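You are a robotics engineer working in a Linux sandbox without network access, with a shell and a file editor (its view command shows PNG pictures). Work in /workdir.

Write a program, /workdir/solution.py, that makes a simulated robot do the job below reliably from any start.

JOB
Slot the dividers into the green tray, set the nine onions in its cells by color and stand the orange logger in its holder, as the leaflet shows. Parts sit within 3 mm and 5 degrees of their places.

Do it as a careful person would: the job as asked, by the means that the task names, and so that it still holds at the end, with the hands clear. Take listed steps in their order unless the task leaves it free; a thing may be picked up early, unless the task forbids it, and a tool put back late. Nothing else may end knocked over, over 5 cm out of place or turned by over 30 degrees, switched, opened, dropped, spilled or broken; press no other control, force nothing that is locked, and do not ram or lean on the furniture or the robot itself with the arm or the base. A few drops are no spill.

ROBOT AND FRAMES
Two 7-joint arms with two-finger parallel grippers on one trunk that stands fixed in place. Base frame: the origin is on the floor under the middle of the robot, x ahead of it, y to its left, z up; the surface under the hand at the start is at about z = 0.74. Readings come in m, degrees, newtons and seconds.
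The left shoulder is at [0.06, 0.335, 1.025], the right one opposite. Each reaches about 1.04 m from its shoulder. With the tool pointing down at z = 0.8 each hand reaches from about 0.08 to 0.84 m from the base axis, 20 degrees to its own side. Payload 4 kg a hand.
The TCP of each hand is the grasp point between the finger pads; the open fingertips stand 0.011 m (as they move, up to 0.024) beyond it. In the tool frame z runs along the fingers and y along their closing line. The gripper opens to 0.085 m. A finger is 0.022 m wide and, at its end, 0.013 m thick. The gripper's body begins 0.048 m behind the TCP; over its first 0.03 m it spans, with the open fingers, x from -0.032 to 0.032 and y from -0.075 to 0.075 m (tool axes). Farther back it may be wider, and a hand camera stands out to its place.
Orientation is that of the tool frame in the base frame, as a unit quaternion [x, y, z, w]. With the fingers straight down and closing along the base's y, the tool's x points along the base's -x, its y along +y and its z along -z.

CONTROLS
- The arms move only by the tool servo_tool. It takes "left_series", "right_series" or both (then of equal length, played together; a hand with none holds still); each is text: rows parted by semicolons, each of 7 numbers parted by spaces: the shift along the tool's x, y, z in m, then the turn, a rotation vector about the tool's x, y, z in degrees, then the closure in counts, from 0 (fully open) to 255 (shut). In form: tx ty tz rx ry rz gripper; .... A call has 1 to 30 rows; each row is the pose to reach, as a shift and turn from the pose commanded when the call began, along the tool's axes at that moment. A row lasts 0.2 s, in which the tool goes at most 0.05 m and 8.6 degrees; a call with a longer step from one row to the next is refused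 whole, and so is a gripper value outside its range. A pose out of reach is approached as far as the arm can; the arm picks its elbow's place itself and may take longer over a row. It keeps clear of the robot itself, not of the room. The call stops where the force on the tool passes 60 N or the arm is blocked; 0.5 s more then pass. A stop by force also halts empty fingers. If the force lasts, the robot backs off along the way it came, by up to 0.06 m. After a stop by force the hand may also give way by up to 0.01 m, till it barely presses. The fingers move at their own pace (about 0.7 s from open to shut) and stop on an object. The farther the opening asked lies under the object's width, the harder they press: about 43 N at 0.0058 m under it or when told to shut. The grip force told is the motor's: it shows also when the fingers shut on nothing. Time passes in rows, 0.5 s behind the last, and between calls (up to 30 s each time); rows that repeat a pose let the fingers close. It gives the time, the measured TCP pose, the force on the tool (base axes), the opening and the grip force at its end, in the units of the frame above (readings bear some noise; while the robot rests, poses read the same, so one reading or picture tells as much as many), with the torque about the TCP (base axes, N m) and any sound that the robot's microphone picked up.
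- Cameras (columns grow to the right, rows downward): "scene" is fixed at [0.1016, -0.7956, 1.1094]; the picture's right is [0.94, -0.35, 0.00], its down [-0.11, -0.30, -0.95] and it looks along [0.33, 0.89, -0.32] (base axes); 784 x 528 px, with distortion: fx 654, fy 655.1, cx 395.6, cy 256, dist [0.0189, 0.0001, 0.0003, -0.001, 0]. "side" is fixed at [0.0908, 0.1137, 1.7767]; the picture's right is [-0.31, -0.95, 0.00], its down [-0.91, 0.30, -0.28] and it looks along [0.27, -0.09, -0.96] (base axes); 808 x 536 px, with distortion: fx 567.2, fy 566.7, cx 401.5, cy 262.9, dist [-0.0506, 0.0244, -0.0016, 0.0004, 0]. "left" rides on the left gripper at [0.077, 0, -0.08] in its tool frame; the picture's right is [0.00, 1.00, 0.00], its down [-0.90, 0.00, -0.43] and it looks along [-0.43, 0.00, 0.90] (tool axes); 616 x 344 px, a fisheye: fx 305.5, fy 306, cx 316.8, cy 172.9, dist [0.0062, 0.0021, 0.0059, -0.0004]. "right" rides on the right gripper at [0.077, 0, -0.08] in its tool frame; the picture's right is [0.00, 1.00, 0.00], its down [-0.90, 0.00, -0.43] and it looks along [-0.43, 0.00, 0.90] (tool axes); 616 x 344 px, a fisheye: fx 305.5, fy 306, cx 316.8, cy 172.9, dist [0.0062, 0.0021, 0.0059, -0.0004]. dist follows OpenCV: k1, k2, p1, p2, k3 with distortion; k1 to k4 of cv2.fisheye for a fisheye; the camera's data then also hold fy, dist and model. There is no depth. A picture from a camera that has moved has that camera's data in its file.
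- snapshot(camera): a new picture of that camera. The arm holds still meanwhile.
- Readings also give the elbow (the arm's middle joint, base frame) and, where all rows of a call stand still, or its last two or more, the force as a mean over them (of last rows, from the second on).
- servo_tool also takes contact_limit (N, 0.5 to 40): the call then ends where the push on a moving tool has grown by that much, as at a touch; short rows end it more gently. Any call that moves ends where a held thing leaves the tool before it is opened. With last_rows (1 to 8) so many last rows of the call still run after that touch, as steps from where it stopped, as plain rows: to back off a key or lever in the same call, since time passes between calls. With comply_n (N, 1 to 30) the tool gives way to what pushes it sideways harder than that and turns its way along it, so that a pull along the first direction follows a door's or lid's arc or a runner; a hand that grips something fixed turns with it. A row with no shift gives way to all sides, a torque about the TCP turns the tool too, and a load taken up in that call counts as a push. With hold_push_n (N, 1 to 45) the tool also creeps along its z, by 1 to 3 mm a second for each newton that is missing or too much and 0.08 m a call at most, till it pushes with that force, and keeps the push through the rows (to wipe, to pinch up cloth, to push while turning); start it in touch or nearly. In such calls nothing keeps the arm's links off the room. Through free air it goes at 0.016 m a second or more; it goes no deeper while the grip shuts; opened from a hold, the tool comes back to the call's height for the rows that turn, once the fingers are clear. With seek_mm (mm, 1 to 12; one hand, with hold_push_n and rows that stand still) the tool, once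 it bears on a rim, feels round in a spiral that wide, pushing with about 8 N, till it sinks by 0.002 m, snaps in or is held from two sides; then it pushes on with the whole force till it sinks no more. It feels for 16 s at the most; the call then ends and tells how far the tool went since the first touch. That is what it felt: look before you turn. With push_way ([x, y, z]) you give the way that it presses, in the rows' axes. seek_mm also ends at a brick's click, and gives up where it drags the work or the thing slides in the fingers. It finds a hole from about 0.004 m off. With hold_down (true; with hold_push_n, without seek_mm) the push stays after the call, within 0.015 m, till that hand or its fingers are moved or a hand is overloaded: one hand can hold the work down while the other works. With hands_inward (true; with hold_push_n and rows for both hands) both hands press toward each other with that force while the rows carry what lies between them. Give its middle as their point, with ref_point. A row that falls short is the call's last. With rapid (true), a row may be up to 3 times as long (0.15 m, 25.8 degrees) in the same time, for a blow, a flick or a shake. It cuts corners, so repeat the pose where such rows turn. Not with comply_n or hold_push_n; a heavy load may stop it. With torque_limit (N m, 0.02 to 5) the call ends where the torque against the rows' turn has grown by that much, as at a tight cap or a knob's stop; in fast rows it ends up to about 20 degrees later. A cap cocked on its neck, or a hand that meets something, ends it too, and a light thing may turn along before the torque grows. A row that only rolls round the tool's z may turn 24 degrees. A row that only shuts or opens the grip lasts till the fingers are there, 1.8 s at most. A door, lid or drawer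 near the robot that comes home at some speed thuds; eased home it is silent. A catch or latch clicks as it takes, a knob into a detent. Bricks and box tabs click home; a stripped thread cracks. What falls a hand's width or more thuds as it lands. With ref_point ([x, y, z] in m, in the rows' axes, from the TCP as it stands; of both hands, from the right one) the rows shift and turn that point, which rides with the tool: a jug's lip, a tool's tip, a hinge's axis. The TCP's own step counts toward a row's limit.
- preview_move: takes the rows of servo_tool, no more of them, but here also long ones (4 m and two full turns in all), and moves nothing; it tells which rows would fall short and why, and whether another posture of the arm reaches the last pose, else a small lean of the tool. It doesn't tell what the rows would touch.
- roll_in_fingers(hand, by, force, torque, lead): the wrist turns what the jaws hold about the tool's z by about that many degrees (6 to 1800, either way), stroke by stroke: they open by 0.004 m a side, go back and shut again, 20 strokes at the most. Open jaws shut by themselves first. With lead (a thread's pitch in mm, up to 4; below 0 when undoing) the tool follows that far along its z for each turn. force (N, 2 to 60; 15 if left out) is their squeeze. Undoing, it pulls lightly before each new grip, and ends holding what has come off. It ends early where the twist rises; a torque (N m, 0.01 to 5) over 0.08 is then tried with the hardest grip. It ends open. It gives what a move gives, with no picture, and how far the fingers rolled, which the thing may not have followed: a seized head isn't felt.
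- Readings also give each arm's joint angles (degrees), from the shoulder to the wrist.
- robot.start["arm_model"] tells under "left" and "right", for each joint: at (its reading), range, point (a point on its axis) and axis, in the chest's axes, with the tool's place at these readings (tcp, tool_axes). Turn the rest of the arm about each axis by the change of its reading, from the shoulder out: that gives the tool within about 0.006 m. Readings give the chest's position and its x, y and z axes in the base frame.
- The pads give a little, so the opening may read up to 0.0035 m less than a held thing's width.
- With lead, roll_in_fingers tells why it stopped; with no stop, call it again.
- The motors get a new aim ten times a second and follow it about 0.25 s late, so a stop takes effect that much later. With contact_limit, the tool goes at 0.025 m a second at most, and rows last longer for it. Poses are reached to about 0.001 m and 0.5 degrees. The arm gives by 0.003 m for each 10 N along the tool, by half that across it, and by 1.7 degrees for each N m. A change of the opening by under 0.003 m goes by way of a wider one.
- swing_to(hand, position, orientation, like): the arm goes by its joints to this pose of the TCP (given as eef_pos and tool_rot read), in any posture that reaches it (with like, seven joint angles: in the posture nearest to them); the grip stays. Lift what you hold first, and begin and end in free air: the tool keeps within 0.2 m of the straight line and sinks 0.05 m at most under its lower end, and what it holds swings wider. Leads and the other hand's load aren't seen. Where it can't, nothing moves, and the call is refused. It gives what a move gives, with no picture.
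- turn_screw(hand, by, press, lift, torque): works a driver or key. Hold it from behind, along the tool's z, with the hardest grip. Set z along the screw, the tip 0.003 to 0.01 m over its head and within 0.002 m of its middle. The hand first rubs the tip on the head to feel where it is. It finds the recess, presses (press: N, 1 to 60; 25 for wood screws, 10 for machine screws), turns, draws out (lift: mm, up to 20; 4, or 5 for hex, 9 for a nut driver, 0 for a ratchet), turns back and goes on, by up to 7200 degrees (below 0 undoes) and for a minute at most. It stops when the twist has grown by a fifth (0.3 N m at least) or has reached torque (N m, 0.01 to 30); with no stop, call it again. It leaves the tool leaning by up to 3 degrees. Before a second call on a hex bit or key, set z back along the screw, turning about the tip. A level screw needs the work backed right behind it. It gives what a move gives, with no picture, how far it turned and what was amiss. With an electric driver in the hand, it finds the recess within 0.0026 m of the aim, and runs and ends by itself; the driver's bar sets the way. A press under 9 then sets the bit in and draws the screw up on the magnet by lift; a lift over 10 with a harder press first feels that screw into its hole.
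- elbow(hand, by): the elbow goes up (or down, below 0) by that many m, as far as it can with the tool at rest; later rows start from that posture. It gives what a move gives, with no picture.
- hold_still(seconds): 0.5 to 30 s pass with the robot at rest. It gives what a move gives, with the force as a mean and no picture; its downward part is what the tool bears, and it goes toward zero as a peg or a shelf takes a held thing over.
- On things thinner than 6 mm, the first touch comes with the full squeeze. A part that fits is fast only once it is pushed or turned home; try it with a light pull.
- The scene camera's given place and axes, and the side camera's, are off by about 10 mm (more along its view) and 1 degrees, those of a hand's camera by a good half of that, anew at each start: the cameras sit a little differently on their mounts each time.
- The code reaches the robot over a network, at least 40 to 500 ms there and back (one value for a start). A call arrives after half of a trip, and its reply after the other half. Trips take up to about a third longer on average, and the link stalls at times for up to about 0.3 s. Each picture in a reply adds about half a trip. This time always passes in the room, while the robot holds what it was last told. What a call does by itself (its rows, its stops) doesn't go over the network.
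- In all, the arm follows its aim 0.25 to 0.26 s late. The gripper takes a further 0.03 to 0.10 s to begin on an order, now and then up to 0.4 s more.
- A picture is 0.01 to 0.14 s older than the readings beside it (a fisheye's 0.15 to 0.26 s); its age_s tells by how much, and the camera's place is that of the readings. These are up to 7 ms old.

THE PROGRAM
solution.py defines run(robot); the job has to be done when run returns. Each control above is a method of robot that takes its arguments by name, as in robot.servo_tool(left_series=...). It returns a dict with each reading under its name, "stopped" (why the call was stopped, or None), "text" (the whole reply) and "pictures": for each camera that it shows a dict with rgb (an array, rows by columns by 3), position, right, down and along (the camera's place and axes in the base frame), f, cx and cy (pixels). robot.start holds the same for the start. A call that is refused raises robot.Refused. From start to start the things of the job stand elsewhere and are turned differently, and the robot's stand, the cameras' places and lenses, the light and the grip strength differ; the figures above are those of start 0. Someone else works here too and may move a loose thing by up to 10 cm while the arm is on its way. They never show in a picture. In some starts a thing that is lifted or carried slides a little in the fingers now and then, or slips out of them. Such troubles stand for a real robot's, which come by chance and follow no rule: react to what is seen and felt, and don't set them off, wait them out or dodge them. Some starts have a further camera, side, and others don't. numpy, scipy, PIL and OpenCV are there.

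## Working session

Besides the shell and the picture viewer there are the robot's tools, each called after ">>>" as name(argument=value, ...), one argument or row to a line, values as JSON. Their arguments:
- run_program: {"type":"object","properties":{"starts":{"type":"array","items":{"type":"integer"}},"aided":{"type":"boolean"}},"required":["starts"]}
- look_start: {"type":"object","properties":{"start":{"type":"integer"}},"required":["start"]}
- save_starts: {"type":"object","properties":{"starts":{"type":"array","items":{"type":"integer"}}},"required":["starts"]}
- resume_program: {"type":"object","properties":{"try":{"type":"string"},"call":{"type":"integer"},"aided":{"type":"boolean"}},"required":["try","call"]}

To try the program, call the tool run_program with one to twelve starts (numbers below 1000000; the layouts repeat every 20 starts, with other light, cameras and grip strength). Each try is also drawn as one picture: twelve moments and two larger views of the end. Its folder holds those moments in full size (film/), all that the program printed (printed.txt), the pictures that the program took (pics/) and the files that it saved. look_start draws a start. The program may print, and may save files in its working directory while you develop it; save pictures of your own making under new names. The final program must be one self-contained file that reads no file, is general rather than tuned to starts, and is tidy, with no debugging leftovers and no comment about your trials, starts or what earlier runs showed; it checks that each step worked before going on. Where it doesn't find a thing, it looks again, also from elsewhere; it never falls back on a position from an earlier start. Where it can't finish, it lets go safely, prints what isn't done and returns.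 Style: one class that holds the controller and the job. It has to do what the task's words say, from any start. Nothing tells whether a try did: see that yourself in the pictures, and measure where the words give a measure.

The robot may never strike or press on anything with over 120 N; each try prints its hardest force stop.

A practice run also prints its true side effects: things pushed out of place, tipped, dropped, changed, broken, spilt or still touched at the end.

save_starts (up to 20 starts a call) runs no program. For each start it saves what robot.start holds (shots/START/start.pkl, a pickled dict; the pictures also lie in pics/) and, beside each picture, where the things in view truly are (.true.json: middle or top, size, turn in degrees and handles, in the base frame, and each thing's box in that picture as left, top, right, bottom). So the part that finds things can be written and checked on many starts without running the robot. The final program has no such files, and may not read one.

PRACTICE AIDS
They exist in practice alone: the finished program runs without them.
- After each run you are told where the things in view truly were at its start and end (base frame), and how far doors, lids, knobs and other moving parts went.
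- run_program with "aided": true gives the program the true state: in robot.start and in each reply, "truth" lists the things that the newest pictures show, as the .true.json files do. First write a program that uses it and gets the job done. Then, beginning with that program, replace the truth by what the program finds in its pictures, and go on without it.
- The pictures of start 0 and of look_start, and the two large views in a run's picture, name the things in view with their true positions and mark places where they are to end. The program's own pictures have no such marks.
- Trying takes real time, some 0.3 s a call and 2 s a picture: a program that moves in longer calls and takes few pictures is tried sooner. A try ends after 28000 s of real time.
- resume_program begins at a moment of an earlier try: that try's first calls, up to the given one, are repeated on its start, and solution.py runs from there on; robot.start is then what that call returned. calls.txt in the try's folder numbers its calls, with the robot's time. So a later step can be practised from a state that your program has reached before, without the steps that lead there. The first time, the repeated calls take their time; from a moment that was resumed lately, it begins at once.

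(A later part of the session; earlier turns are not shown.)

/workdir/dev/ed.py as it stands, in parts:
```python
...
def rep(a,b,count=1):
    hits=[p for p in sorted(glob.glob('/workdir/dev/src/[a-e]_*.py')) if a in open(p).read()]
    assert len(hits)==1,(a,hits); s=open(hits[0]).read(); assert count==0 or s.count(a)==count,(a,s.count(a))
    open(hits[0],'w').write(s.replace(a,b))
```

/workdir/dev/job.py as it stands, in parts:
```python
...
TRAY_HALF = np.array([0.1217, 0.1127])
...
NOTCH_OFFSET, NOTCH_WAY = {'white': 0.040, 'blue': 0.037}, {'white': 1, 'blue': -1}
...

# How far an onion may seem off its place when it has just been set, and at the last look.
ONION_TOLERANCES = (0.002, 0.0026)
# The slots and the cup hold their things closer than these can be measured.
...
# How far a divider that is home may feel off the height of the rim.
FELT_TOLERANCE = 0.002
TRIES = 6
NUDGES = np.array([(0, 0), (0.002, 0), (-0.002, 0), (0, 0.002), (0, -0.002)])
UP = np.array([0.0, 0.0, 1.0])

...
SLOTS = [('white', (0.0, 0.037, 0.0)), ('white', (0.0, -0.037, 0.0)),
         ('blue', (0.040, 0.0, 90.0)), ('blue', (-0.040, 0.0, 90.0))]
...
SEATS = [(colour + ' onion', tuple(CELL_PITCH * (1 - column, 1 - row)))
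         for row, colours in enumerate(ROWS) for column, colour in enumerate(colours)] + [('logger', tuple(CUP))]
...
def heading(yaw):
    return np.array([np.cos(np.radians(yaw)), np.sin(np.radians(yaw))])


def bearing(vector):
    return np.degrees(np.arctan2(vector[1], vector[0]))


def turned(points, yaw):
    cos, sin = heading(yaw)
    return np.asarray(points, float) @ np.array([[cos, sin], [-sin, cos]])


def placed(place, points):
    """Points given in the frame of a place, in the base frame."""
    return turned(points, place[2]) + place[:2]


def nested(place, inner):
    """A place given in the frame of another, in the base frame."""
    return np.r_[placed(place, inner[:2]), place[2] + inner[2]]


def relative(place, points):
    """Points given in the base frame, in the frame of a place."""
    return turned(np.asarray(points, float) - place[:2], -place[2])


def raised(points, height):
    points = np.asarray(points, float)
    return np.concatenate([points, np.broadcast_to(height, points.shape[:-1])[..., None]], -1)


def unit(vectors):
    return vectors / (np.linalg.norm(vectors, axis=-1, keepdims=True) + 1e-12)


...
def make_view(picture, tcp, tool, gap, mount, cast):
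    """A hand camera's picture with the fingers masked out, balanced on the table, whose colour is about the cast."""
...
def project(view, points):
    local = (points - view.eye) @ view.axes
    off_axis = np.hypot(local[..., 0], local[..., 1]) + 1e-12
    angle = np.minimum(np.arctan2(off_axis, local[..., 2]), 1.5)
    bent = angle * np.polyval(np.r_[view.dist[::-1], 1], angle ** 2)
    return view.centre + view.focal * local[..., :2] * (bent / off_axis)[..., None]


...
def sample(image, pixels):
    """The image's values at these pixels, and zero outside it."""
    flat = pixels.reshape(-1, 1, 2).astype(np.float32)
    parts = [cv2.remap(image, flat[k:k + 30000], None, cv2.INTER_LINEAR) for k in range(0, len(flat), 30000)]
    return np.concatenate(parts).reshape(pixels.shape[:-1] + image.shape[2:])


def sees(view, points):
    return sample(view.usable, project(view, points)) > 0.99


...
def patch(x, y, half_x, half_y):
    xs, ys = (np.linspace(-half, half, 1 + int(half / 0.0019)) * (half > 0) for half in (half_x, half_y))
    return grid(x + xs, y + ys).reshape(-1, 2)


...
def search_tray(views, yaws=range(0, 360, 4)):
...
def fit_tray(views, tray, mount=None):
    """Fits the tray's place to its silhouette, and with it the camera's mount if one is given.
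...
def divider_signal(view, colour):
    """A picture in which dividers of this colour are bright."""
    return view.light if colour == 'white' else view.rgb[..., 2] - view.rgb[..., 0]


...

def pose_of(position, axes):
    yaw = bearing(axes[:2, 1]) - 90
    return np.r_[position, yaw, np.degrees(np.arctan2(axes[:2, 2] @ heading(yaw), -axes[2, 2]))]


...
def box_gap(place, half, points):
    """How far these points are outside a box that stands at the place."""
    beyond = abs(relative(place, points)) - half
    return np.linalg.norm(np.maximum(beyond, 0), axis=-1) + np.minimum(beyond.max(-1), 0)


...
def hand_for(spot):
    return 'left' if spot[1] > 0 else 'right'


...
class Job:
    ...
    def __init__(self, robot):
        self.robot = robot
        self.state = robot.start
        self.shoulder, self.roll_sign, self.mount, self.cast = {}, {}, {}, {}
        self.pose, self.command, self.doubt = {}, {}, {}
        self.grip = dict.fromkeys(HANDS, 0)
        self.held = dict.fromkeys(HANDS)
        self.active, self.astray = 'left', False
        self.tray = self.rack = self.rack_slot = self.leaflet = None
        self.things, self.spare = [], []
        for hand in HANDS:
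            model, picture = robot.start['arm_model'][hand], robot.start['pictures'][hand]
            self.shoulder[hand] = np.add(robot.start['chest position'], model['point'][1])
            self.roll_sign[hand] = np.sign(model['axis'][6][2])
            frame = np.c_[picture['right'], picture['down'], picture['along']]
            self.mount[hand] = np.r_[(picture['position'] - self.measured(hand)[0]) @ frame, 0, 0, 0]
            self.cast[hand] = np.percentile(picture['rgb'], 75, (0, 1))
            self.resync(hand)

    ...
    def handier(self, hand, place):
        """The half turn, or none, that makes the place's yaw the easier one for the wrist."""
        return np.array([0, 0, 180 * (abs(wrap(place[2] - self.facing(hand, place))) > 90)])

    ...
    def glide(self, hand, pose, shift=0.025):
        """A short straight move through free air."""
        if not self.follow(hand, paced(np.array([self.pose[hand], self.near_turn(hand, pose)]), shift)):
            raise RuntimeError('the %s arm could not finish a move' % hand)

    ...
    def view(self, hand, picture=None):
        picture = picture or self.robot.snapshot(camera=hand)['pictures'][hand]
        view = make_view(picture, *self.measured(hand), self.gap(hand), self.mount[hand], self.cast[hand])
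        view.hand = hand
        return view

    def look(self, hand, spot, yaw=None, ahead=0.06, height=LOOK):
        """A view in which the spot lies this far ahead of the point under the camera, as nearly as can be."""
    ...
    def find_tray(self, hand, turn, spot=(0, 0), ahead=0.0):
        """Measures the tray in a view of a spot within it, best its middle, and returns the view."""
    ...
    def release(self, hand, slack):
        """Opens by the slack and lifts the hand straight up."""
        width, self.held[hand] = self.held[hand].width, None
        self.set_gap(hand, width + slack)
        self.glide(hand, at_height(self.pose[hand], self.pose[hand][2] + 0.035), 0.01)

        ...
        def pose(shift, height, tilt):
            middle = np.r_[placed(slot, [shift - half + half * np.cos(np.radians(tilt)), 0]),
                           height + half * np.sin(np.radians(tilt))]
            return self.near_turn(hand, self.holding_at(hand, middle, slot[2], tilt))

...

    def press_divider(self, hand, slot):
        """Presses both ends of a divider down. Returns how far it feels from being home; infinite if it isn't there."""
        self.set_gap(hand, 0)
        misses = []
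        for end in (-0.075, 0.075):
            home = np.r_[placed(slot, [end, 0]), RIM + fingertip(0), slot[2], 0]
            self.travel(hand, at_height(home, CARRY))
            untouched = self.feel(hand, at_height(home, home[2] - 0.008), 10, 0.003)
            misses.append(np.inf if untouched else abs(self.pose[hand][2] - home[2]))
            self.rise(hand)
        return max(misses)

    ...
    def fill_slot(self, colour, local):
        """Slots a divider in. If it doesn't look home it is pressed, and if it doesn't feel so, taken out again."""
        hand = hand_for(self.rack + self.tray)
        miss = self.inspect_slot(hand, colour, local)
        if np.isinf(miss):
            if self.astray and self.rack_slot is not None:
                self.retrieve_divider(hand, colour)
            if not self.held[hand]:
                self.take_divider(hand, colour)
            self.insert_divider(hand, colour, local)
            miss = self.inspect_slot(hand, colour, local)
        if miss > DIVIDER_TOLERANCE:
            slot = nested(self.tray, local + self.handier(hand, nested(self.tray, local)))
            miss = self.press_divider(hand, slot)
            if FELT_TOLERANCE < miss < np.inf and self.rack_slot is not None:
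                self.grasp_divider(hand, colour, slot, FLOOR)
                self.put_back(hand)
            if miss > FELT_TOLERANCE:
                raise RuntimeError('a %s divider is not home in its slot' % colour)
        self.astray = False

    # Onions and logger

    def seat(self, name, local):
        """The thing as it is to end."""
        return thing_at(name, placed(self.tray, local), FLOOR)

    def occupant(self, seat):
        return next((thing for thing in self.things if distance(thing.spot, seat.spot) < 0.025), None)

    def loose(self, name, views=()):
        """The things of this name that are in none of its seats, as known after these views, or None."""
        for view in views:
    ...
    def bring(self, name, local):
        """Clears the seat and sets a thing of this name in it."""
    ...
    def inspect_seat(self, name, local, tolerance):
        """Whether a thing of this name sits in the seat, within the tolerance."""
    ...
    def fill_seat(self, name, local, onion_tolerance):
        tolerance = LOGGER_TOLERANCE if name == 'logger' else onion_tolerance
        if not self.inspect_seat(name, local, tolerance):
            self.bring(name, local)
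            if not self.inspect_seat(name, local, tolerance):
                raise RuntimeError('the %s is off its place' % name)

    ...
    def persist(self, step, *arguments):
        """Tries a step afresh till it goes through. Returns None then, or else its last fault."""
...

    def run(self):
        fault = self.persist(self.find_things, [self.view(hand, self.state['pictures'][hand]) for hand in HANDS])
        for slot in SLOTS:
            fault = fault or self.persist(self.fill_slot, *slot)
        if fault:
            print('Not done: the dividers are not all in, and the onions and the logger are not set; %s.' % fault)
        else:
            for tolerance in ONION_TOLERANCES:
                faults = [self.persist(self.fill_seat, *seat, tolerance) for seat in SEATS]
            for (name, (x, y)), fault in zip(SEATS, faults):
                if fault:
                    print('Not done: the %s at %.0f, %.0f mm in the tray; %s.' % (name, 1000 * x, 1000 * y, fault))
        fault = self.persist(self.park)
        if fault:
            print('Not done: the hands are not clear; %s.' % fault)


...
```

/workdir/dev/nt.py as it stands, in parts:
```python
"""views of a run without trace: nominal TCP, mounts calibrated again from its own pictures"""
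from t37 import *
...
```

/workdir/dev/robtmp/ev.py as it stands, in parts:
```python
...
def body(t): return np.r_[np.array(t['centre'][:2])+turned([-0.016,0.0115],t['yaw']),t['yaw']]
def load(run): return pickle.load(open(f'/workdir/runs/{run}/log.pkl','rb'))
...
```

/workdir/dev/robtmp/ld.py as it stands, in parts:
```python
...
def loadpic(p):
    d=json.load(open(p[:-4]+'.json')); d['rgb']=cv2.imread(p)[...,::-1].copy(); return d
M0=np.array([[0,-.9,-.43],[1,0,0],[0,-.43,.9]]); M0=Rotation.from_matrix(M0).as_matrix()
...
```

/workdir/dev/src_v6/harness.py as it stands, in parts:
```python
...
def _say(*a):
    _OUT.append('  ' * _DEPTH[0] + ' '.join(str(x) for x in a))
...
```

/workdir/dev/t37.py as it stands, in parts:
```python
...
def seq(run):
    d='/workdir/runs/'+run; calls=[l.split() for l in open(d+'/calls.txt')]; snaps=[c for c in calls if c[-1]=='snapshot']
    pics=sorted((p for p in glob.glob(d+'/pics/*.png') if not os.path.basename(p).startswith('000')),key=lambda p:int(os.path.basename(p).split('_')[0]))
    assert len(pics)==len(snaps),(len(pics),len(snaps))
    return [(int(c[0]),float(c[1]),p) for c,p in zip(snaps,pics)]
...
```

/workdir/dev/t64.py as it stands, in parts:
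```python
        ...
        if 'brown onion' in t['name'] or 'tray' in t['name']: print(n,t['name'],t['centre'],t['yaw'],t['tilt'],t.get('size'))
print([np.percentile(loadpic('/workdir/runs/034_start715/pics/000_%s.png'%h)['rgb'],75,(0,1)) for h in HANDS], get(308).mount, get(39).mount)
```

```bash
cd /workdir; ls runs/041_start1336/film runs/041_start1336/pics | head -30; python3 -c "
from PIL import Image
import glob
a=Image.open(sorted(glob.glob('runs/041_start1336/film/*.png'))[-1]).convert('RGB')
fs=[a]+[Image.open('runs/040_start1336/film/'+n).convert('RGB') for n in ('09_539s.png','10_671s.png','11_801s.png')]
print(a.size)
W=Image.new('RGB',(1500,1100))
for k,i in enumerate(fs): W.paste(i.crop((270,210,570,430)).resize((750,550),Image.LANCZOS),(750*(k%2),550*(k//2)))
W.save('view/a.png')"; cat dev/ev.py | head -20; cat dev/t37.py; ls runs | tr '\n' ' '
```

```text
runs/041_start1336/film:
00_0s.png
01_28s.png
02_64s.png
03_110s.png
04_140s.png
05_174s.png
06_223s.png
07_278s.png
08_350s.png
09_434s.png
10_543s.png
11_635s.png

runs/041_start1336/pics:
358_right.json
358_right.png
359_scene.json
359_scene.png
360_side.json
360_side.png
(640, 400)
"""evaluate aided runs from log.pkl: final errors by the last truth seen of each thing"""
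from ld import *
import sys
def body(t): return np.r_[np.array(t['centre'][:2])+turned([-0.016,0.0115],t['yaw']),t['yaw']]
def load(run): return pickle.load(open(f'/workdir/runs/{run}/log.pkl','rb'))
if __name__=='__main__':
    L=load(sys.argv[1]); T=[(i,r['truth']) for i,(n,k,r) in enumerate(L) if not isinstance(r,str) and 'truth' in r]
    print(len(T),len(L)); print(T[-2][0],T[-2][1][:2] if isinstance(T[-2][1],list) else T[-2][1])
"""sequence of snapshots of a run without trace: call, hand, TCP height and spot"""
from ld import *
import sys
def seq(run):
    d='/workdir/runs/'+run; calls=[l.split() for l in open(d+'/calls.txt')]; snaps=[c for c in calls if c[-1]=='snapshot']
    pics=sorted((p for p in glob.glob(d+'/pics/*.png') if not os.path.basename(p).startswith('000')),key=lambda p:int(os.path.basename(p).split('_')[0]))
    assert len(pics)==len(snaps),(len(pics),len(snaps))
    return [(int(c[0]),float(c[1]),p) for c,p in zip(snaps,pics)]
if __name__=='__main__':
    run=sys.argv[1]; S=seq(run); print(len(S)); a,b,st=map(int,sys.argv[2:5]); ims=[]
    for n,t,p in S[a:b:st]:
        im=cv2.resize(cv2.imread(p),(176,98),interpolation=cv2.INTER_AREA); cv2.putText(im,'%d'%n,(2,95),0,.42,(0,255,255)); ims.append(im)
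    ims+=[ims[0]*0]*(-len(ims)%9)
    cv2.imwrite('../view/a.png',np.vstack([np.hstack(ims[k:k+9]) for k in range(0,len(ims),9)]))
002_start0 003_start0 004_start0 005_start20 005_start21 005_start22 005_start23 005_start24 005_start25 005_start26 005_start27 005_start28 005_start29 006_start0 007_start1 007_start2 007_start3 007_start4 008_start3 008_start5 008_start6 008_start7 008_start8 008_start9 009_start10 009_start11 009_start12 009_start13 009_start14 009_start15 009_start16 009_start17 009_start18 009_start19 010_start12 010_start17 011_start12 012_start12 012_start17 013_start12 013_start17 014_start10 014_start15 015_start0 015_start2 015_start7 015_start9 016_start13 016_start14 016_start17 016_start18 017_start101 017_start103 017_start104 017_start106 017_start111 017_start112 019_start104 019_start105 019_start107 019_start108 019_start116 019_start119 019_start123 019_start137 020_start123 020_start140 020_start142 020_start144 020_start147 020_start149 020_start150 020_start155 021_start200 021_start201 021_start202 021_start206 021_start208 021_start209 021_start211 021_start212 021_start213 021_start214 021_start218 021_start219 022_start303 022_start324 022_start345 022_start367 022_start390 022_start415 022_start436 022_start457 022_start480 022_start509 022_start533 022_start554 027_start700 027_start701 027_start702 027_start703 027_start704 027_start705 028_start701 028_start702 028_start703 028_start704 028_start705 028_start706 029_start702 029_start707 029_start708 029_start709 030_start415 030_start533 030_start614 030_start634 030_start641 030_start645 030_start651 030_start653 030_start664 031_start710 031_start711 031_start712 031_start713 032_start710 032_start711 032_start712 032_start714 033_start711 033_start712 033_start714 033_start715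 034_start664 034_start715 035_start714 035_start716 035_start717 035_start718 036_start714 036_start717 036_start719 036_start720 037_start1000 037_start1021 037_start1042 037_start1063 037_start1084 037_start1105 037_start1126 037_start1147 037_start1168 037_start1189 037_start1210 037_start1231 038_start1105 039_start1105 039_start138 039_start706 040_start1105 040_start1252 040_start1273 040_start1294 040_start1315 040_start1336 040_start1357 040_start1378 040_start1399 041_start1336 042_start1336 043_start1336 
```

View /workdir/view/a.png

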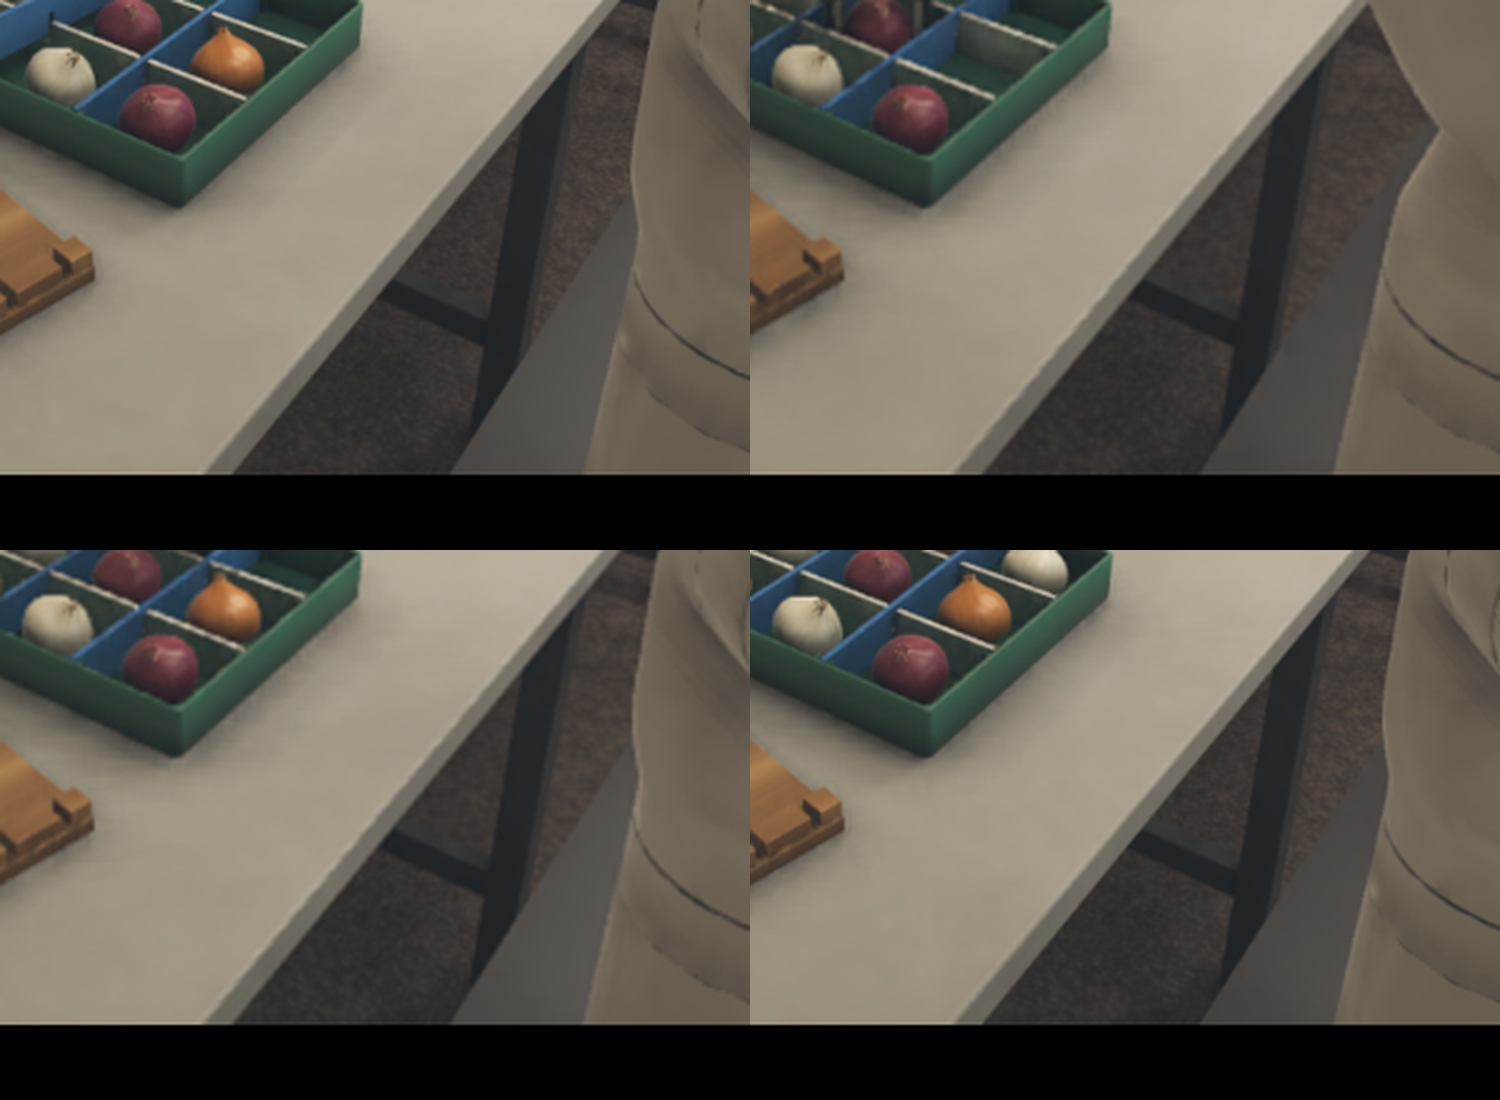

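```bash
cd /workdir/dev; grep -n "def make_view" -A48 job.py; grep -n "def locate_tray" -A16 job.py; grep -n "def fit_tray" -A40 job.py; grep -n "def share" -A6 job.py;  grep -n "def patch" -A6 job.py; cat src/trace.py src/harness.py
```

```text
163:def make_view(picture, tcp, tool, gap, mount, cast):
164-    """A hand camera's picture with the fingers masked out, balanced on the table, whose colour is about the cast."""
165-    frame = Rotation.from_matrix(np.c_[picture['right'], picture['down'], picture['along']]).as_matrix()
166-    view = SimpleNamespace(tcp=tcp, frame=frame, dist=np.array(picture['dist']),
167-                           focal=np.array([picture['f'], picture['fy']]),
168-                           centre=np.array([picture['cx'], picture['cy']]))
169-    aim(view, mount)
170-    rgb = picture['rgb'].astype(np.float32)
171-    pixels = grid(np.arange(rgb.shape[1]), np.arange(rgb.shape[0]))
172-    view.usable = (np.linalg.norm((pixels - view.centre) / view.focal, axis=-1) < 1.08).astype(np.float32)
173-    view.usable[:2] = view.usable[-2:] = view.usable[:, :2] = view.usable[:, -2:] = 0
174-    for side in (-1, 1):
175-        finger = [(x * half, side * (gap / 2 + y), fingertip(gap) - back)
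176-                  for half, back, ys in ((0.012, -0.002, (-0.002, 0.010)), (0.012, 0.025, (0, 0.016)),
177-                                         (0.017, 0.052, (-0.008, 0.034 - 0.2 * gap)))
178-                  for x in (-1, 1) for y in ys]
179-        hull = cv2.convexHull(project(view, tcp + np.array(finger) @ tool.T).astype(np.int32))
180-        cv2.fillConvexPoly(view.usable, hull, 0)
181-        cv2.polylines(view.usable, [hull], True, 0, 9)
182-    table = raised(grid(np.arange(0.22, 0.8, 0.008), np.arange(-0.7, 0.7, 0.008)), TABLE)
183-    greys = sample(rgb, project(view, table))[sees(view, table)] / cast
184-    greys = greys[(np.ptp(greys, axis=1) < 0.14 * greys.max(1)) & (greys.max(1) > 0.45)]
185-    view.rgb = rgb / (cast * (np.median(greys, 0) if len(greys) > 30 else 1)).astype(np.float32)
186-    view.light = view.rgb.mean(-1)
187-    view.hue, view.saturation = tint(cv2.GaussianBlur(view.rgb, (0, 0), 0.8))
188-    return view
189-
190-
191-def aim(view, mount):
192-    """Sets the camera's pose from its mount: a shift from the TCP and a turn, in its own axes."""
193-    view.eye = view.tcp + view.frame @ mount[:3]
194-    view.axes = view.frame @ Rotation.from_rotvec(mount[3:]).as_matrix()
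195-
196-
197-def project(view, points):
198-    local = (points - view.eye) @ view.axes
199-    off_axis = np.hypot(local[..., 0], local[..., 1]) + 1e-12
200-    angle = np.minimum(np.arctan2(off_axis, local[..., 2]), 1.5)
201-    bent = angle * np.polyval(np.r_[view.dist[::-1], 1], angle ** 2)
202-    return view.centre + view.focal * local[..., :2] * (bent / off_axis)[..., None]
203-
204-
205-def sight_lines(view, pixels):
206-    flat = (np.asarray(pixels, float) - view.centre) / view.focal
207-    angle = bent = np.linalg.norm(flat, axis=-1, keepdims=True)
208-    for _ in range(4):
209-        angle = bent / np.polyval(np.r_[view.dist[::-1], 1], angle ** 2)
210-    return np.concatenate([unit(flat) * np.sin(angle), np.cos(angle)], -1) @ view.axes.T
211-
417:def locate_tray(views, guess):
418-    """The tray's place, whether it is still at the guess or has been moved, or None."""
419-    fit = fit_tray(views, guess)
420-    if fit is None or distance(fit[0], guess) > 0.012 or abs(fit[0][2] - guess[2]) > 4:
421-        rough = search_tray(views, guess[2] + np.arange(-60, 61, 4))
422-        fit = None if rough is None else fit_tray(views, rough)
423-    return None if fit is None else fit[0]
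424-
425-
426-def divider_signal(view, colour):
427-    """A picture in which dividers of this colour are bright."""
428-    return view.light if colour == 'white' else view.rgb[..., 2] - view.rgb[..., 0]
429-
430-
431-def stocked_slots(view, rack, colour, least):
432-    """The rack's slots above which the colour has more than this share, the clearest first."""
433-    slots, top = [nested(rack, [0, y, 0]) for y in RACK_SLOTS], RACK_FLOOR + DIVIDER_HEIGHT - 0.002
388:def fit_tray(views, tray, mount=None):
389-    """Fits the tray's place to its silhouette, and with it the camera's mount if one is given.
390-
391-    Returns the place and the mount, or None where too little of the silhouette agrees.
392-    """
393-    def misfits(values):
394-        if mount is not None:
395-            for view in views:
396-                aim(view, mount + values[3:] * [1e-3, 1e-3, 1e-3, 2e-3, 2e-3, 2e-3])
397-        place = tray + values[:3] * [1e-3, 1e-3, 0.3]
398-        return [((project(view, tray_outline(view, place)[0][index]) - found) * normals).sum(1) * weight
399-                for view, (index, found, normals, weight) in zip(views, edges)]
400-
401-    values = np.zeros(3 if mount is None else 9)
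402-    for window in (22, 12, 5, 3):
403-        edges = [tray_edges(view, tray + values[:3] * [1e-3, 1e-3, 0.3], window) for view in views]
404-        values = least_squares(lambda v: np.concatenate(misfits(v) + [0.02 * v[:3], 0.1 * v[3:]]), values,
405-                               loss='soft_l1', f_scale=0.3).x
406-    agreeing = [index[abs(misfit) < 0.9] for (index, *_), misfit in zip(edges, misfits(values))]
407-    place = tray + values[:3] * [1e-3, 1e-3, 0.3]
408-    outside = raised(placed(place, border(*(TRAY_HALF + 0.015), 0.004)), RIM)
409-    for view, index, edge in zip(views, agreeing, edges):
410-        walls = np.bincount(index // 40, minlength=4)
411-        if (min(walls[:2].sum(), walls[2:].sum()) < 10 or len(index) < 0.7 * len(edge[0])
412-                or share(view, 'green', outside) > 0.15):
413-            return None
414-    return place, None if mount is None else mount + values[3:] * [1e-3, 1e-3, 1e-3, 2e-3, 2e-3, 2e-3]
415-
416-
417-def locate_tray(views, guess):
418-    """The tray's place, whether it is still at the guess or has been moved, or None."""
419-    fit = fit_tray(views, guess)
420-    if fit is None or distance(fit[0], guess) > 0.012 or abs(fit[0][2] - guess[2]) > 4:
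421-        rough = search_tray(views, guess[2] + np.arange(-60, 61, 4))
422-        fit = None if rough is None else fit_tray(views, rough)
423-    return None if fit is None else fit[0]
424-
425-
426-def divider_signal(view, colour):
427-    """A picture in which dividers of this colour are bright."""
428-    return view.light if colour == 'white' else view.rgb[..., 2] - view.rgb[..., 0]
252:def share(view, colour, points):
253-    """The share of the visible ones among these points that has the colour."""
254-    visible = sees(view, points)
255-    return (sample(coloured(view, colour), project(view, points)) * visible).sum(-1) / np.maximum(visible.sum(-1), 1)
256-
257-
258-def patch(x, y, half_x, half_y):
258:def patch(x, y, half_x, half_y):
259-    xs, ys = (np.linspace(-half, half, 1 + int(half / 0.0019)) * (half > 0) for half in (half_x, half_y))
260-    return grid(x + xs, y + ys).reshape(-1, 2)
261-
262-
263-def border(half_x, half_y, half_width):
264-    return np.concatenate([patch(side * half_x, 0, half_width, half_y) for side in (-1, 1)]
TRACE_F = ['search_tray', 'search_rack', 'search_leaflet', 'fit_leaflet', 'fit_tray', 'measure_divider', 'search_stray_divider', 'fit_stray_divider', 'divider_miss', 'find_onions', 'find_upright_loggers', 'find_fallen_loggers']
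TRACE_M = ['calibrate', 'find_things', 'grasp', 'release', 'lower', 'find_divider', 'slot_in', 'fill_slot', 'press_divider', 'fill_seat', 'inspect_seat', 'bring', 'choose', 'take', 'find_tray', 'park', 'take_divider', 'nearest_slot', 'put_back', 'retrieve_divider', 'find_stray', 'push_along', 'examine_stray', 'plan_pickup', 'turn_upright', 'roll', 'grasp_divider']


# ---- development harness ----
import pickle, time, traceback, functools, sys
np.set_printoptions(precision=4, suppress=True, linewidth=250)
_LOG = []; _OUT = []; _DEPTH = [0]
def _say(*a):
    _OUT.append('  ' * _DEPTH[0] + ' '.join(str(x) for x in a))
class _Rec:
    def __init__(s, robot):
        s._r = robot; s.start = robot.start; s.Refused = robot.Refused; _LOG.append(('start', {}, robot.start))
    def __getattr__(s, name):
        f = getattr(s._r, name)
        def call(**kw):
            try: r = f(**kw)
            except s.Refused as e:
                _LOG.append((name, kw, str(e))); _say('REFUSED', name, e); raise
            _LOG.append((name, kw, r)); n = len(_LOG) - 1
            if name == 'snapshot': _say('#%d snap %s' % (n, kw['camera']))
            else:
                h = kw.get('hand') or ('left' if 'left_series' in kw else 'right')
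                if h + '_eef_pos' in r:
                    _say('#%d %s%s t%.0f' % (n, h[0], '' if name == 'servo_tool' else ' ' + name, r['clock']), r[h + '_eef_pos'], 'F', r.get(h + '_mean force', r[h + '_wrist_force']), 'M', r[h + '_moment'], 'gap', r[h + '_finger_gap'], 'J', np.round(r[h + '_joint angles']).astype(int), 'STOP ' + r['stopped'][11:75] if r['stopped'] else '')
            return r
        return call
def _short(x):
    if isinstance(x, SimpleNamespace):
        if hasattr(x, 'rgb'): return 'view'
        if hasattr(x, 'reach'): return '<%s %.4f %.4f z%.3f r%.4f%s>' % (x.name.split()[0], *x.spot, x.level, x.radius, '' if x.lying is None else ' lying%.0f' % x.lying)
        return '{' + ' '.join('%s=%s' % (k, _short(v)) for k, v in vars(x).items() if k != 'balls') + '}'
    if isinstance(x, (list, tuple)): return '[' + ', '.join(str(_short(v)) for v in x[:12]) + ']'
    if isinstance(x, np.ndarray): return str(x) if x.size < 10 else 'array'
    if isinstance(x, (float, np.floating)): return round(float(x), 4)
    if callable(x): return getattr(x, '__name__', 'f')
    return x
def _trace(f, method):
    @functools.wraps(f)
    def g(*a, **k):
        head = '%s(%s)' % (f.__name__, ', '.join(str(_short(x)) for x in a[method:]))
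        if method: _say('>', head)
        _DEPTH[0] += 1
        try: r = f(*a, **k)
        except Exception as e:
            _DEPTH[0] -= 1; _say('!', f.__name__, repr(e)); raise
        _DEPTH[0] -= 1
        if not method: _say('=', head, '->', _short(r))
        elif r is not None and not hasattr(r, 'rgb'): _say('<', f.__name__, _short(r))
        return r
    return g
for _n in TRACE_F:
    if _n in globals(): globals()[_n] = _trace(globals()[_n], 0)
for _n in TRACE_M:
    if hasattr(Job, _n): setattr(Job, _n, _trace(getattr(Job, _n), 1))
def run(robot):
    t = time.time()
    try: (EXPERIMENT if 'EXPERIMENT' in globals() else lambda j: j.run())(Job(_Rec(robot)))
    except BaseException as e:
        _say(traceback.format_exc()); print('CRASH', repr(e)[:200], traceback.format_exc().splitlines()[-4:-2])
    print('calls', len(_LOG), 'secs', round(time.time() - t), 'fails', sorted({l.strip().split('Error(')[-1][:48] for l in _OUT if l.strip().startswith('!')}))
    open('trace.txt', 'w').write('\n'.join(_OUT) + '\n')
    if 'REPLAY' not in globals():
        def strip(r):
            if isinstance(r, str): return r
            r = dict(r)
            if 'pictures' in r: r['pictures'] = {c: {k: v for k, v in p.items() if k != 'rgb'} | {'sum': int(p['rgb'].sum())} for c, p in r['pictures'].items()}
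            return r
        pickle.dump([(n, k, strip(r)) for n, k, r in _LOG], open('log.pkl', 'wb'))
```

```bash
cd /workdir/dev; cat > ul.py <<'E'
"""views of a run without trace"""
from t37 import *
def mk(p,mount=None,gap=0.051,cast=None):
    pic=loadpic(p); F=Rotation.from_matrix(np.c_[pic['right'],pic['down'],pic['along']]).as_matrix(); tool=F@M0.T
    tcp=np.array(pic['position'])-tool@[0.077,0,-0.08]
    m=np.r_[(np.array(pic['position'])-tcp)@F,0,0,0] if mount is None else mount
    v=make_view(pic,tcp,tool,gap,m,cast); v.raw=pic['rgb']; v.mount=m; v.path=p; v.tool=tool; return v
def setup(run):
    S=seq(run); d='/workdir/runs/'+run; hand=lambda p:p.split('_')[-1][:-4]
    cast={h:np.percentile(loadpic(d+'/pics/000_%s.png'%h)['rgb'],75,(0,1)) for h in HANDS}
    tray=search_tray([mk(p,None,0.085,cast[hand(p)]) for _,_,p in S[:6]]); mounts={}
    for k in (6,10):
        h=hand(S[k][2]); vs=[mk(p,None,0.085,cast[h]) for _,_,p in S[k:k+4]]
        tray,mounts[h]=fit_tray(vs,tray,vs[0].mount)
    return S,tray,(lambda p,gap=0.051:mk(p,mounts[hand(p)],gap,cast[hand(p)]))
def lifts(view,slot,colour):
    side=relative(slot,view.eye[:2])[1]; far=-0.002*np.sign(side); L=np.arange(-0.02,0.036,0.0004); out=[]
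    for end in (-0.075,0.075):
        edge=raised(placed(slot,patch(end,far,0.015,0)),RIM)
        if abs(side)<0.05 or not sees(view,edge).all(): out.append(np.nan); continue
        b=sample(view.rgb,project(view,edge+L[:,None,None]*UP))[...,2].mean(1)
        if colour=='blue': b=sample(divider_signal(view,colour),project(view,edge+L[:,None,None]*UP)).mean(1)
        out.append(1e3*L[gaussian_filter1d(b,3,order=1).argmin()])
    return np.round(out,1)
if __name__=='__main__':
    S,tray,get=setup(sys.argv[1])
    for n,t,p in S:
        if n<int(sys.argv[2]): continue
        v=get(p); fit=fit_tray([v],tray)
        if fit is None: continue
        tray=fit[0]; print(n,os.path.basename(p),tray.round(4),*[lifts(v,nested(tray,l),c) for c,l in SLOTS[2:]])
E
OMP_NUM_THREADS=1 python3 ul.py 040_start1336 150
```

```text
156 186_left.png [  0.4905   0.1327 359.9087] [nan nan] [nan nan]
158 188_left.png [  0.4904   0.1322 359.9515] [nan nan] [-0.4 -0.4]
160 191_left.png [  0.4911   0.1324 360.0137] [nan 0.8] [0.4 0.4]
172 204_left.png [  0.4912   0.1324 359.9589] [nan nan] [nan nan]
180 213_left.png [  0.4909   0.1325 360.0577] [ nan -0.4] [0.4 0. ]
182 215_left.png [  0.4914   0.1325 359.9654] [nan nan] [nan 0.4]
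194 228_left.png [  0.4912   0.1332 360.0022] [nan nan] [nan nan]
202 237_left.png [  0.4914   0.1328 359.9862] [nan nan] [nan 0.4]
204 239_left.png [  0.4912   0.1332 359.9443] [nan nan] [nan nan]
217 253_right.png [  0.4907   0.1318 359.6801] [nan nan] [nan nan]
225 262_right.png [  0.49     0.1318 359.7953] [-0.8  nan] [nan nan]
228 265_left.png [  0.4907   0.1322 360.2519] [ 1.2 -0.8] [0.4 nan]
240 278_left.png [  0.4908   0.1324 360.1289] [nan nan] [nan nan]
248 286_left.png [  0.4907   0.132  360.128 ] [ 0.4 -0.8] [-0.4  nan]
250 289_left.png [  0.4908   0.1322 360.1012] [nan nan] [-0.8 -1.6]
262 301_left.png [  0.4909   0.1327 360.119 ] [nan nan] [nan nan]
270 310_left.png [  0.4907   0.132  360.1284] [nan nan] [-0.4 -1.2]
272 312_left.png [  0.4906   0.1328 360.1051] [nan 0.4] [nan nan]
285 326_right.png [  0.49     0.1316 359.8061] [nan nan] [nan nan]
293 334_right.png [  0.4904   0.1313 359.824 ] [1.2 nan] [nan nan]
295 336_right.png [  0.4899   0.1315 359.8733] [-1.2  nan] [-0.8 -0.8]
307 349_right.png [  0.4907   0.1311 359.7799] [nan nan] [nan nan]
315 358_right.png [  0.4899   0.1313 359.8874] [-1.2  nan] [-1.2 -0.8]
317 360_right.png [  0.4904   0.1314 359.8319] [nan nan] [-2.4  nan]
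329 372_right.png [  0.4902   0.1312 359.7867] [nan nan] [nan nan]
337 381_right.png [  0.4902   0.1313 359.7858] [nan nan] [10. nan]
339 383_right.png [  0.4899   0.1311 359.7296] [nan nan] [nan nan]
351 395_right.png [  0.4905   0.1315 359.7475] [nan nan] [nan nan]
359 404_right.png [  0.4901   0.1312 359.7445] [nan nan] [nan nan]
362 407_left.png [  0.4899   0.1314 360.2095] [-2.  -2.8] [7.6 nan]
365 410_left.png [  0.4892   0.1309 360.4762] [-2.  -3.6] [7.6 nan]
374 419_left.png [  0.4905   0.1328 360.0952] [nan nan] [nan nan]
382 428_left.png [  0.488    0.1315 360.0786] [-2.8 -3.2] [7.2 nan]
384 430_left.png [  0.4905   0.1317 360.1797] [ nan -2.8] [8.4 1.6]
386 432_left.png [  0.4907   0.1322 360.0608] [nan nan] [nan 2.8]
388 434_left.png [  0.4908   0.1326 360.0662] [nan nan] [nan nan]
390 436_left.png [  0.4906   0.132  360.2238] [ 0. -2.] [8.8 nan]
392 438_left.png [  0.4908   0.1318 360.0574] [nan nan] [9.2 2.8]
394 440_left.png [  0.4904   0.1324 360.0457] [nan 0.4] [nan nan]
396 442_left.png [  0.4906   0.1321 360.1524] [-0.4  nan] [8.8 2.4]
398 444_left.png [  0.4895   0.1321 360.144 ] [nan nan] [9.2 nan]
400 447_left.png [  0.4901   0.1323 360.0717] [nan 0.4] [nan nan]
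402 449_left.png [  0.4898   0.1316 360.241 ] [-1.2 -2.4] [ 8. nan]
```

```bash
cd /workdir/dev; cat > t73.py <<'E'
from ev import *
tot=0
for d in sorted(glob.glob('../runs/*/log.pkl')):
    run=d.split('/')[2]
    if run<'015': continue
    L=load(run); seated=False; ev=[]; aided=False
    for i,(n,k,r) in enumerate(L):
        if n!='snapshot' or isinstance(r,str) or 'truth' not in r: continue
        aided=True
        D=[t for t in r['truth'] if 'divider' in t['name']]
        if len(D)==4 and all(abs(t['centre'][2]-0.761)<0.0005 and not t.get('tilt') for t in D): seated=True
        if seated: ev+=[(i,t['name'][0],t['centre'][2]) for t in D if t['centre'][2]>0.7615]
    if aided and seated: tot+=1; print(run,len(L),ev[:3],len(ev)) if ev else 0
print(tot)
E
OMP_NUM_THREADS=1 python3 t73.py; grep -n "release(" -A3 ../runs/030_start614/trace.txt | sed -n 20,60p | cut -c1-200; python3 - <<'E'
import pickle
L=pickle.load(open('/workdir/runs/030_start614/log.pkl','rb'))
for n,k,r in L[300:330]:
    if n=='servo_tool' and len(list(k.values())[0])<50: print(k, r['text'][:900]); print(r.keys()); break
E
```

```text
49grep: ../runs/030_start614/trace.txt: No such file or directory
Traceback (most recent call last):
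  File "<stdin>", line 2, in <module>
FileNotFoundError: [Errno 2] No such file or directory: '/workdir/runs/030_start614/log.pkl'
```

```bash
cd /workdir/dev; ls ../runs/*/log.pkl | cut -d/ -f3 | tr '\n' ' '; cat > t74.py <<'E'
from ev import *
rows=[]
for d in sorted(glob.glob('../runs/*/log.pkl')):
    run=d.split('/')[2]
    if run<'017': continue
    L=load(run); truth=None
    for i,(n,k,r) in enumerate(L):
        if isinstance(r,str): continue
        if 'truth' in r and any('tray' in t['name'] for t in r['truth']): truth=r['truth']
        if n!='servo_tool' or truth is None: continue
        h='left' if 'left_series' in k else 'right'; s=k[h+'_series']
        p=np.array(r[h+'_eef_pos'])
        if len(s)<40 and 0.047<r[h+'_finger_gap']<0.056 and p[2]<0.785 and not isinstance(L[i-1][2],str) and L[i-1][2].get('stopped'):
            tray=body(next(t for t in truth if 'tray' in t['name'])); loc=relative(tray,p[:2])
            if (abs(loc)>TRAY_HALF).any(): continue
            off=loc-CELL_PITCH*np.round(loc/CELL_PITCH)
            if not rows: print(r['text'][:1200]); print(list(r.keys()))
            F=r.get(h+'_mean force',r[h+'_wrist_force']); R=Rotation.from_quat(r[h+'_tool_rot']).as_matrix()
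            rows.append((run,i,h,off*1e3,np.array(F),r[h+'_finger_gap'],L[i-1][2][h+'_finger_gap'],p[2],(bearing(R[:,1])-tray[2])%180,r[h+'_gripper_force']))
print(len(rows))
off=np.array([r[3] for r in rows]); F=np.array([r[4] for r in rows])
print('off std',off.std(0),'pct',np.percentile(abs(off).max(1),[50,90,99,100]))
print('F lateral pct',np.percentile(np.hypot(F[:,0],F[:,1]),[50,75,90,95,99,100]))
print('gaps',np.percentile([r[5] for r in rows],[0,10,50,90,100]),np.percentile([r[6] for r in rows],[0,10,50,90,100]),'z',np.percentile([r[7] for r in rows],[0,10,50,90,100]))
for r in sorted(rows,key=lambda r:-np.hypot(*r[4][:2]))[:14]: print(*r)
E
OMP_NUM_THREADS=1 python3 t74.py
```

```text
002_start0 003_start0 004_start0 005_start20 005_start21 005_start22 005_start23 005_start24 005_start25 005_start26 005_start27 005_start28 005_start29 010_start12 010_start17 011_start12 012_start12 012_start17 013_start12 013_start17 014_start10 014_start15 015_start0 015_start2 015_start7 015_start9 016_start13 016_start14 016_start17 016_start18 017_start101 017_start103 017_start104 017_start106 017_start111 017_start112 019_start104 019_start105 019_start107 019_start108 019_start116 019_start119 019_start123 019_start137 020_start123 020_start140 020_start142 020_start144 020_start147 020_start149 020_start150 020_start155 021_start200 021_start201 021_start202 021_start206 021_start208 021_start209 021_start211 021_start212 021_start213 021_start214 021_start218 021_start219 027_start700 027_start701 027_start702 027_start703 027_start704 027_start705 028_start701 028_start702 028_start703 028_start704 028_start705 028_start706 029_start702 029_start707 029_start708 029_start709 031_start710 031_start711 031_start712 031_start713 032_start710 032_start711 032_start712 032_start714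 033_start711 033_start712 033_start714 033_start715 034_start664 034_start715 035_start714 035_start716 035_start717 035_start718 036_start714 036_start717 036_start719 036_start720 038_start1105 039_start1105 039_start138 039_start706 clock: 389.9
left_eef_pos: [0.3513, 0.5612, 0.9609]
left_tool_rot: [0.945, 0.328, -0.002, -0.001]
left_wrist_force: [-0.3, 0.7, 0.1]
left_mean force: [0.01, 0.04, -0.08]
left_moment: [-0.04, -0.02, 0.01]
left_finger_gap: 0.0852
left_gripper_force: 0.1
left_joint angles: [-43.5, 14.5, -6.2, 106.6, 2.0, 59.1, -1.8]
left_elbow: [0.1337, 0.4063, 1.4291]
right_eef_pos: [0.4695, 0.0065, 0.7775]
right_tool_rot: [0.938, 0.348, -0.001, 0.001]
right_wrist_force: [-0.5, 0.0, -0.6]
right_mean force: [-0.3, 0.09, 0.16]
right_moment: [0.01, -0.04, 0.0]
right_finger_gap: 0.0525
right_gripper_force: 0.0
right_joint angles: [32.5, 48.1, -11.6, 87.7, 12.2, 45.5, -8.3]
right_elbow: [0.3298, -0.1668, 1.3087]
right joints allow a turn about the tool's z of: [220.0, -220.0]
chest position: [0.0001, 0.0001, 1.0248]
chest axes: [[1.0, 0.0, 0.0], [0.0, 1.0, 0.0], [0.0, 0.0, 1.0]]
['stopped', 'text', 'clock', 'left_eef_pos', 'left_tool_rot', 'left_wrist_force', 'left_mean force', 'left_moment', 'left_finger_gap', 'left_gripper_force', 'left_joint angles', 'left_elbow', 'right_eef_pos', 'right_tool_rot', 'right_wrist_force', 'right_mean force', 'right_moment', 'right_finger_gap', 'right_gripper_force', 'right_joint angles', 'right_elbow', "right joints allow a turn about the tool's z of", 'chest position', 'chest axes', 'truth', 'pictures']
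213
off std [0.8822 0.9671] pct [1.0979 2.1071 2.9223 3.6772]
F lateral pct [0.1844 0.2746 0.3879 0.4669 0.7245 1.4284]
gaps [0.0492 0.0499 0.0513 0.0532 0.054 ] [0.0447 0.0452 0.0468 0.048  0.0498] z [0.7764 0.7777 0.7788 0.7799 0.7818]
020_start150 296 left [-1.677  -2.4033] [ 1.   -1.02 -0.48] 0.0524 0.0478 0.7786 138.82264594587994 0.0
019_start108 247 right [-1.7  1.6] [-0.83  0.45  0.47] 0.0503 0.0472 0.7772 41.11212813963597 0.1
034_start715 182 left [0.612  0.1256] [-0.33  0.66 -0.02] 0.053 0.0477 0.7793 40.51388043507063 0.1
017_start106 316 right [ 1.6289 -1.5356] [ 0.56 -0.28  0.05] 0.0529 0.0472 0.7775 41.41120483806676 0.0
019_start105 332 right [ 0.373  -2.5713] [ 0.61  0.07 -0.16] 0.0519 0.0479 0.7783 41.30453243719898 0.1
020_start150 228 left [-0.2458  0.0932] [-0.61 -0.07 -0.01] 0.0498 0.0475 0.7791 41.15348732191753 0.1
017_start112 179 right [ 2.4473 -3.6772] [0.42 0.34 0.03] 0.0494 0.0451 0.7818 40.56027583358606 0.2
020_start123 405 right [ 2.1253 -1.4236] [0.51 0.04 0.21] 0.0528 0.0475 0.7781 40.97851468327269 0.2
034_start715 398 right [0.9383 0.0965] [0.4  0.31 0.  ] 0.0526 0.0477 0.7777 138.85694844462267 0.1
034_start715 304 right [ 1.029  -1.8232] [-0.06 -0.5   0.21] 0.0539 0.0471 0.7789 139.474210323565 0.0
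019_start119 247 right [ 1.2717 -3.0067] [ 0.36 -0.31  0.02] 0.0504 0.0471 0.781 40.25359112631844 0.0
017_start111 270 right [ 0.7857 -1.718 ] [ 0.23 -0.4   0.26] 0.0537 0.0496 0.7788 40.36257193028289 0.0
020_start149 172 left [ 1.4926 -1.2075] [0.32 0.32 0.19] 0.0527 0.048 0.7786 40.290114964719066 0.0
019_start116 269 right [-0.7 -0.9] [ 0.44  0.07 -0.18] 0.0531 0.0477 0.7796 138.51788851333754 0.1
```

```bash
cd /workdir/dev; cat ed.py; cat > e22.py <<'E'
from ed import *
rep('''# How far an onion may seem off its place when it has just been set, and at the last look.
ONION_TOLERANCES = (0.002, 0.0026)''','''# How far an onion may seem off its place when it has just been set, and at later looks.
ONION_TOLERANCES = (0.002, 0.0026, 0.0026)''')
rep('''FELT_TOLERANCE = 0.002
''','''FELT_TOLERANCE = 0.002
# The sideways force, in newtons, that tells of a finger leaning on something.
LEANING_FORCE = 0.45
''')
rep('''        self.active, self.astray = 'left', False
''','''        self.active, self.astray, self.stirred = 'left', False, False
''')
rep('''        """Opens by the slack and lifts the hand straight up."""
        width, self.held[hand] = self.held[hand].width, None
        self.set_gap(hand, width + slack)
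''','''        """Opens by the slack, backs off whatever a finger then leans on and lifts the hand straight up."""
        width, self.held[hand] = self.held[hand].width, None
        self.set_gap(hand, width + slack)
        for _ in range(3):
            push = np.array(self.robot.hold_still(seconds=0.6)[hand + '_mean force'][:2])
            if np.linalg.norm(push) < LEANING_FORCE:
                break
            self.glide(hand, self.pose[hand] + np.r_[0.001 * unit(push), 0, 0, 0])
''')
rep('''    def press_divider(self, hand, slot):
        """Presses both ends of a divider down. Returns how far it feels from being home; infinite if it isn't there."""
        self.set_gap(hand, 0)
        misses = []
        for end in (-0.075, 0.075):
''','''    def press_divider(self, hand, slot, offset):
        """Presses a divider on both sides of its middle. Returns how far it feels from home; infinite if absent."""
        self.set_gap(hand, 0)
        misses = []
        for end in (-offset, offset):
''')
rep('''self.press_divider(hand, slot)
''','''self.press_divider(hand, slot, 0.075)
''')
rep('''        self.astray = False

    # Onions and logger
''','''        self.astray = False

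    def press_crossings(self):
        """Presses the dividers home where they cross, since a finger that leaves a cell can draw one up."""
        hand = hand_for(self.rack + self.tray)
        for local in (local for colour, local in SLOTS if colour == 'blue'):
            local = local + self.handier(hand, nested(self.tray, local))
            self.find_tray(hand, local[2], local[:2], 0.05)
            if self.press_divider(hand, nested(self.tray, local), NOTCH_OFFSET['blue']) > FELT_TOLERANCE:
                raise RuntimeError('a divider stands out of the tray')

    # Onions and logger
''')
rep('''        if not self.inspect_seat(name, local, tolerance):
            self.bring(name, local)
''','''        if not self.inspect_seat(name, local, tolerance):
            self.stirred = True
            self.bring(name, local)
''')
rep('''    def run(self):
''','''    def fill_seats(self):
        """Goes over the seats till a round finds nothing to do, and prints what is left undone."""
        unpressed = None
        for tolerance in ONION_TOLERANCES:
            self.stirred = False
            faults = [self.persist(self.fill_seat, *seat, tolerance) for seat in SEATS]
            if not self.stirred:
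                break
            unpressed = self.persist(self.press_crossings)
        for (name, (x, y)), fault in zip(SEATS, faults):
            if fault:
                print('Not done: the %s at %.0f, %.0f mm in the tray; %s.' % (name, 1000 * x, 1000 * y, fault))
        if unpressed:
            print('Not done: the dividers are not all home; %s.' % unpressed)

    def run(self):
''')
rep('''            for tolerance in ONION_TOLERANCES:
                faults = [self.persist(self.fill_seat, *seat, tolerance) for seat in SEATS]
            for (name, (x, y)), fault in zip(SEATS, faults):
                if fault:
                    print('Not done: the %s at %.0f, %.0f mm in the tray; %s.' % (name, 1000 * x, 1000 * y, fault))
        fault = self''','''            self.fill_seats()
        fault = self''')
E
python3 e22.py; sed -i "s/'press_divider', /'press_divider', 'press_crossings', /" src/trace.py
python3 - <<'E'
import pickle,glob
for f in sorted(glob.glob('/workdir/runs/*/log.pkl')):
    for n,k,r in pickle.load(open(f,'rb')):
        if n=='hold_still' and not isinstance(r,str): print(f,list(r.keys())[:8]); raise SystemExit
print('none')
E
cat > x10.py <<'E'


def EXPERIMENT(job):
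    """Lets go of the onions 2.5 mm off towards a blue divider; in odd starts without backing off."""
    global LEANING_FORCE
    plain, count = job.set_gap, [0]
    blind = int(job.robot.start['left_eef_pos'][0] * 1e4) % 2
    print('blind', blind, list(job.robot.hold_still(seconds=0.5).keys())[:8])
    if blind: LEANING_FORCE = 99
    def set_gap(hand, gap):
        opening = job.grip[hand] == 255 and 0.047 < gap < 0.058 and job.pose[hand][2] < 0.79 and box_gap(job.tray, TRAY_HALF, job.pose[hand][:2]) < 0
        plain(hand, gap)
        if opening:
            x = relative(job.tray, job.pose[hand][:2])[0]
            way = turned([-1 if x > 0.02 else 1, 0], job.tray[2]); across = heading(job.pose[hand][3])
            _say('STAGED shift')
            job.glide(hand, job.pose[hand] + np.r_[0.0035 * across * np.sign(across @ way), 0, 0, 0])
    job.set_gap = set_gap
    job.run()
E
sh mk.sh x10.py; awk 'length>120' job.py; python3 - <<'E'
import pickle
for n in (120,121,122,123,124,125,126,127,136):
    print(n,int(pickle.load(open(f'/workdir/shots/{n}/start.pkl','rb'))['left_eef_pos'][0]*1e4)%2)
E
```

```text
import glob
def rep(a,b,count=1):
    hits=[p for p in sorted(glob.glob('/workdir/dev/src/[a-e]_*.py')) if a in open(p).read()]
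    assert len(hits)==1,(a,hits); s=open(hits[0]).read(); assert count==0 or s.count(a)==count,(a,s.count(a))
    open(hits[0],'w').write(s.replace(a,b))
120 0
121 0
122 1
123 0
124 0
125 0
126 1
127 0
136 1Traceback (most recent call last):
  File "<stdin>", line 3, in <module>
ValueError: too many values to unpack (expected 3)
```

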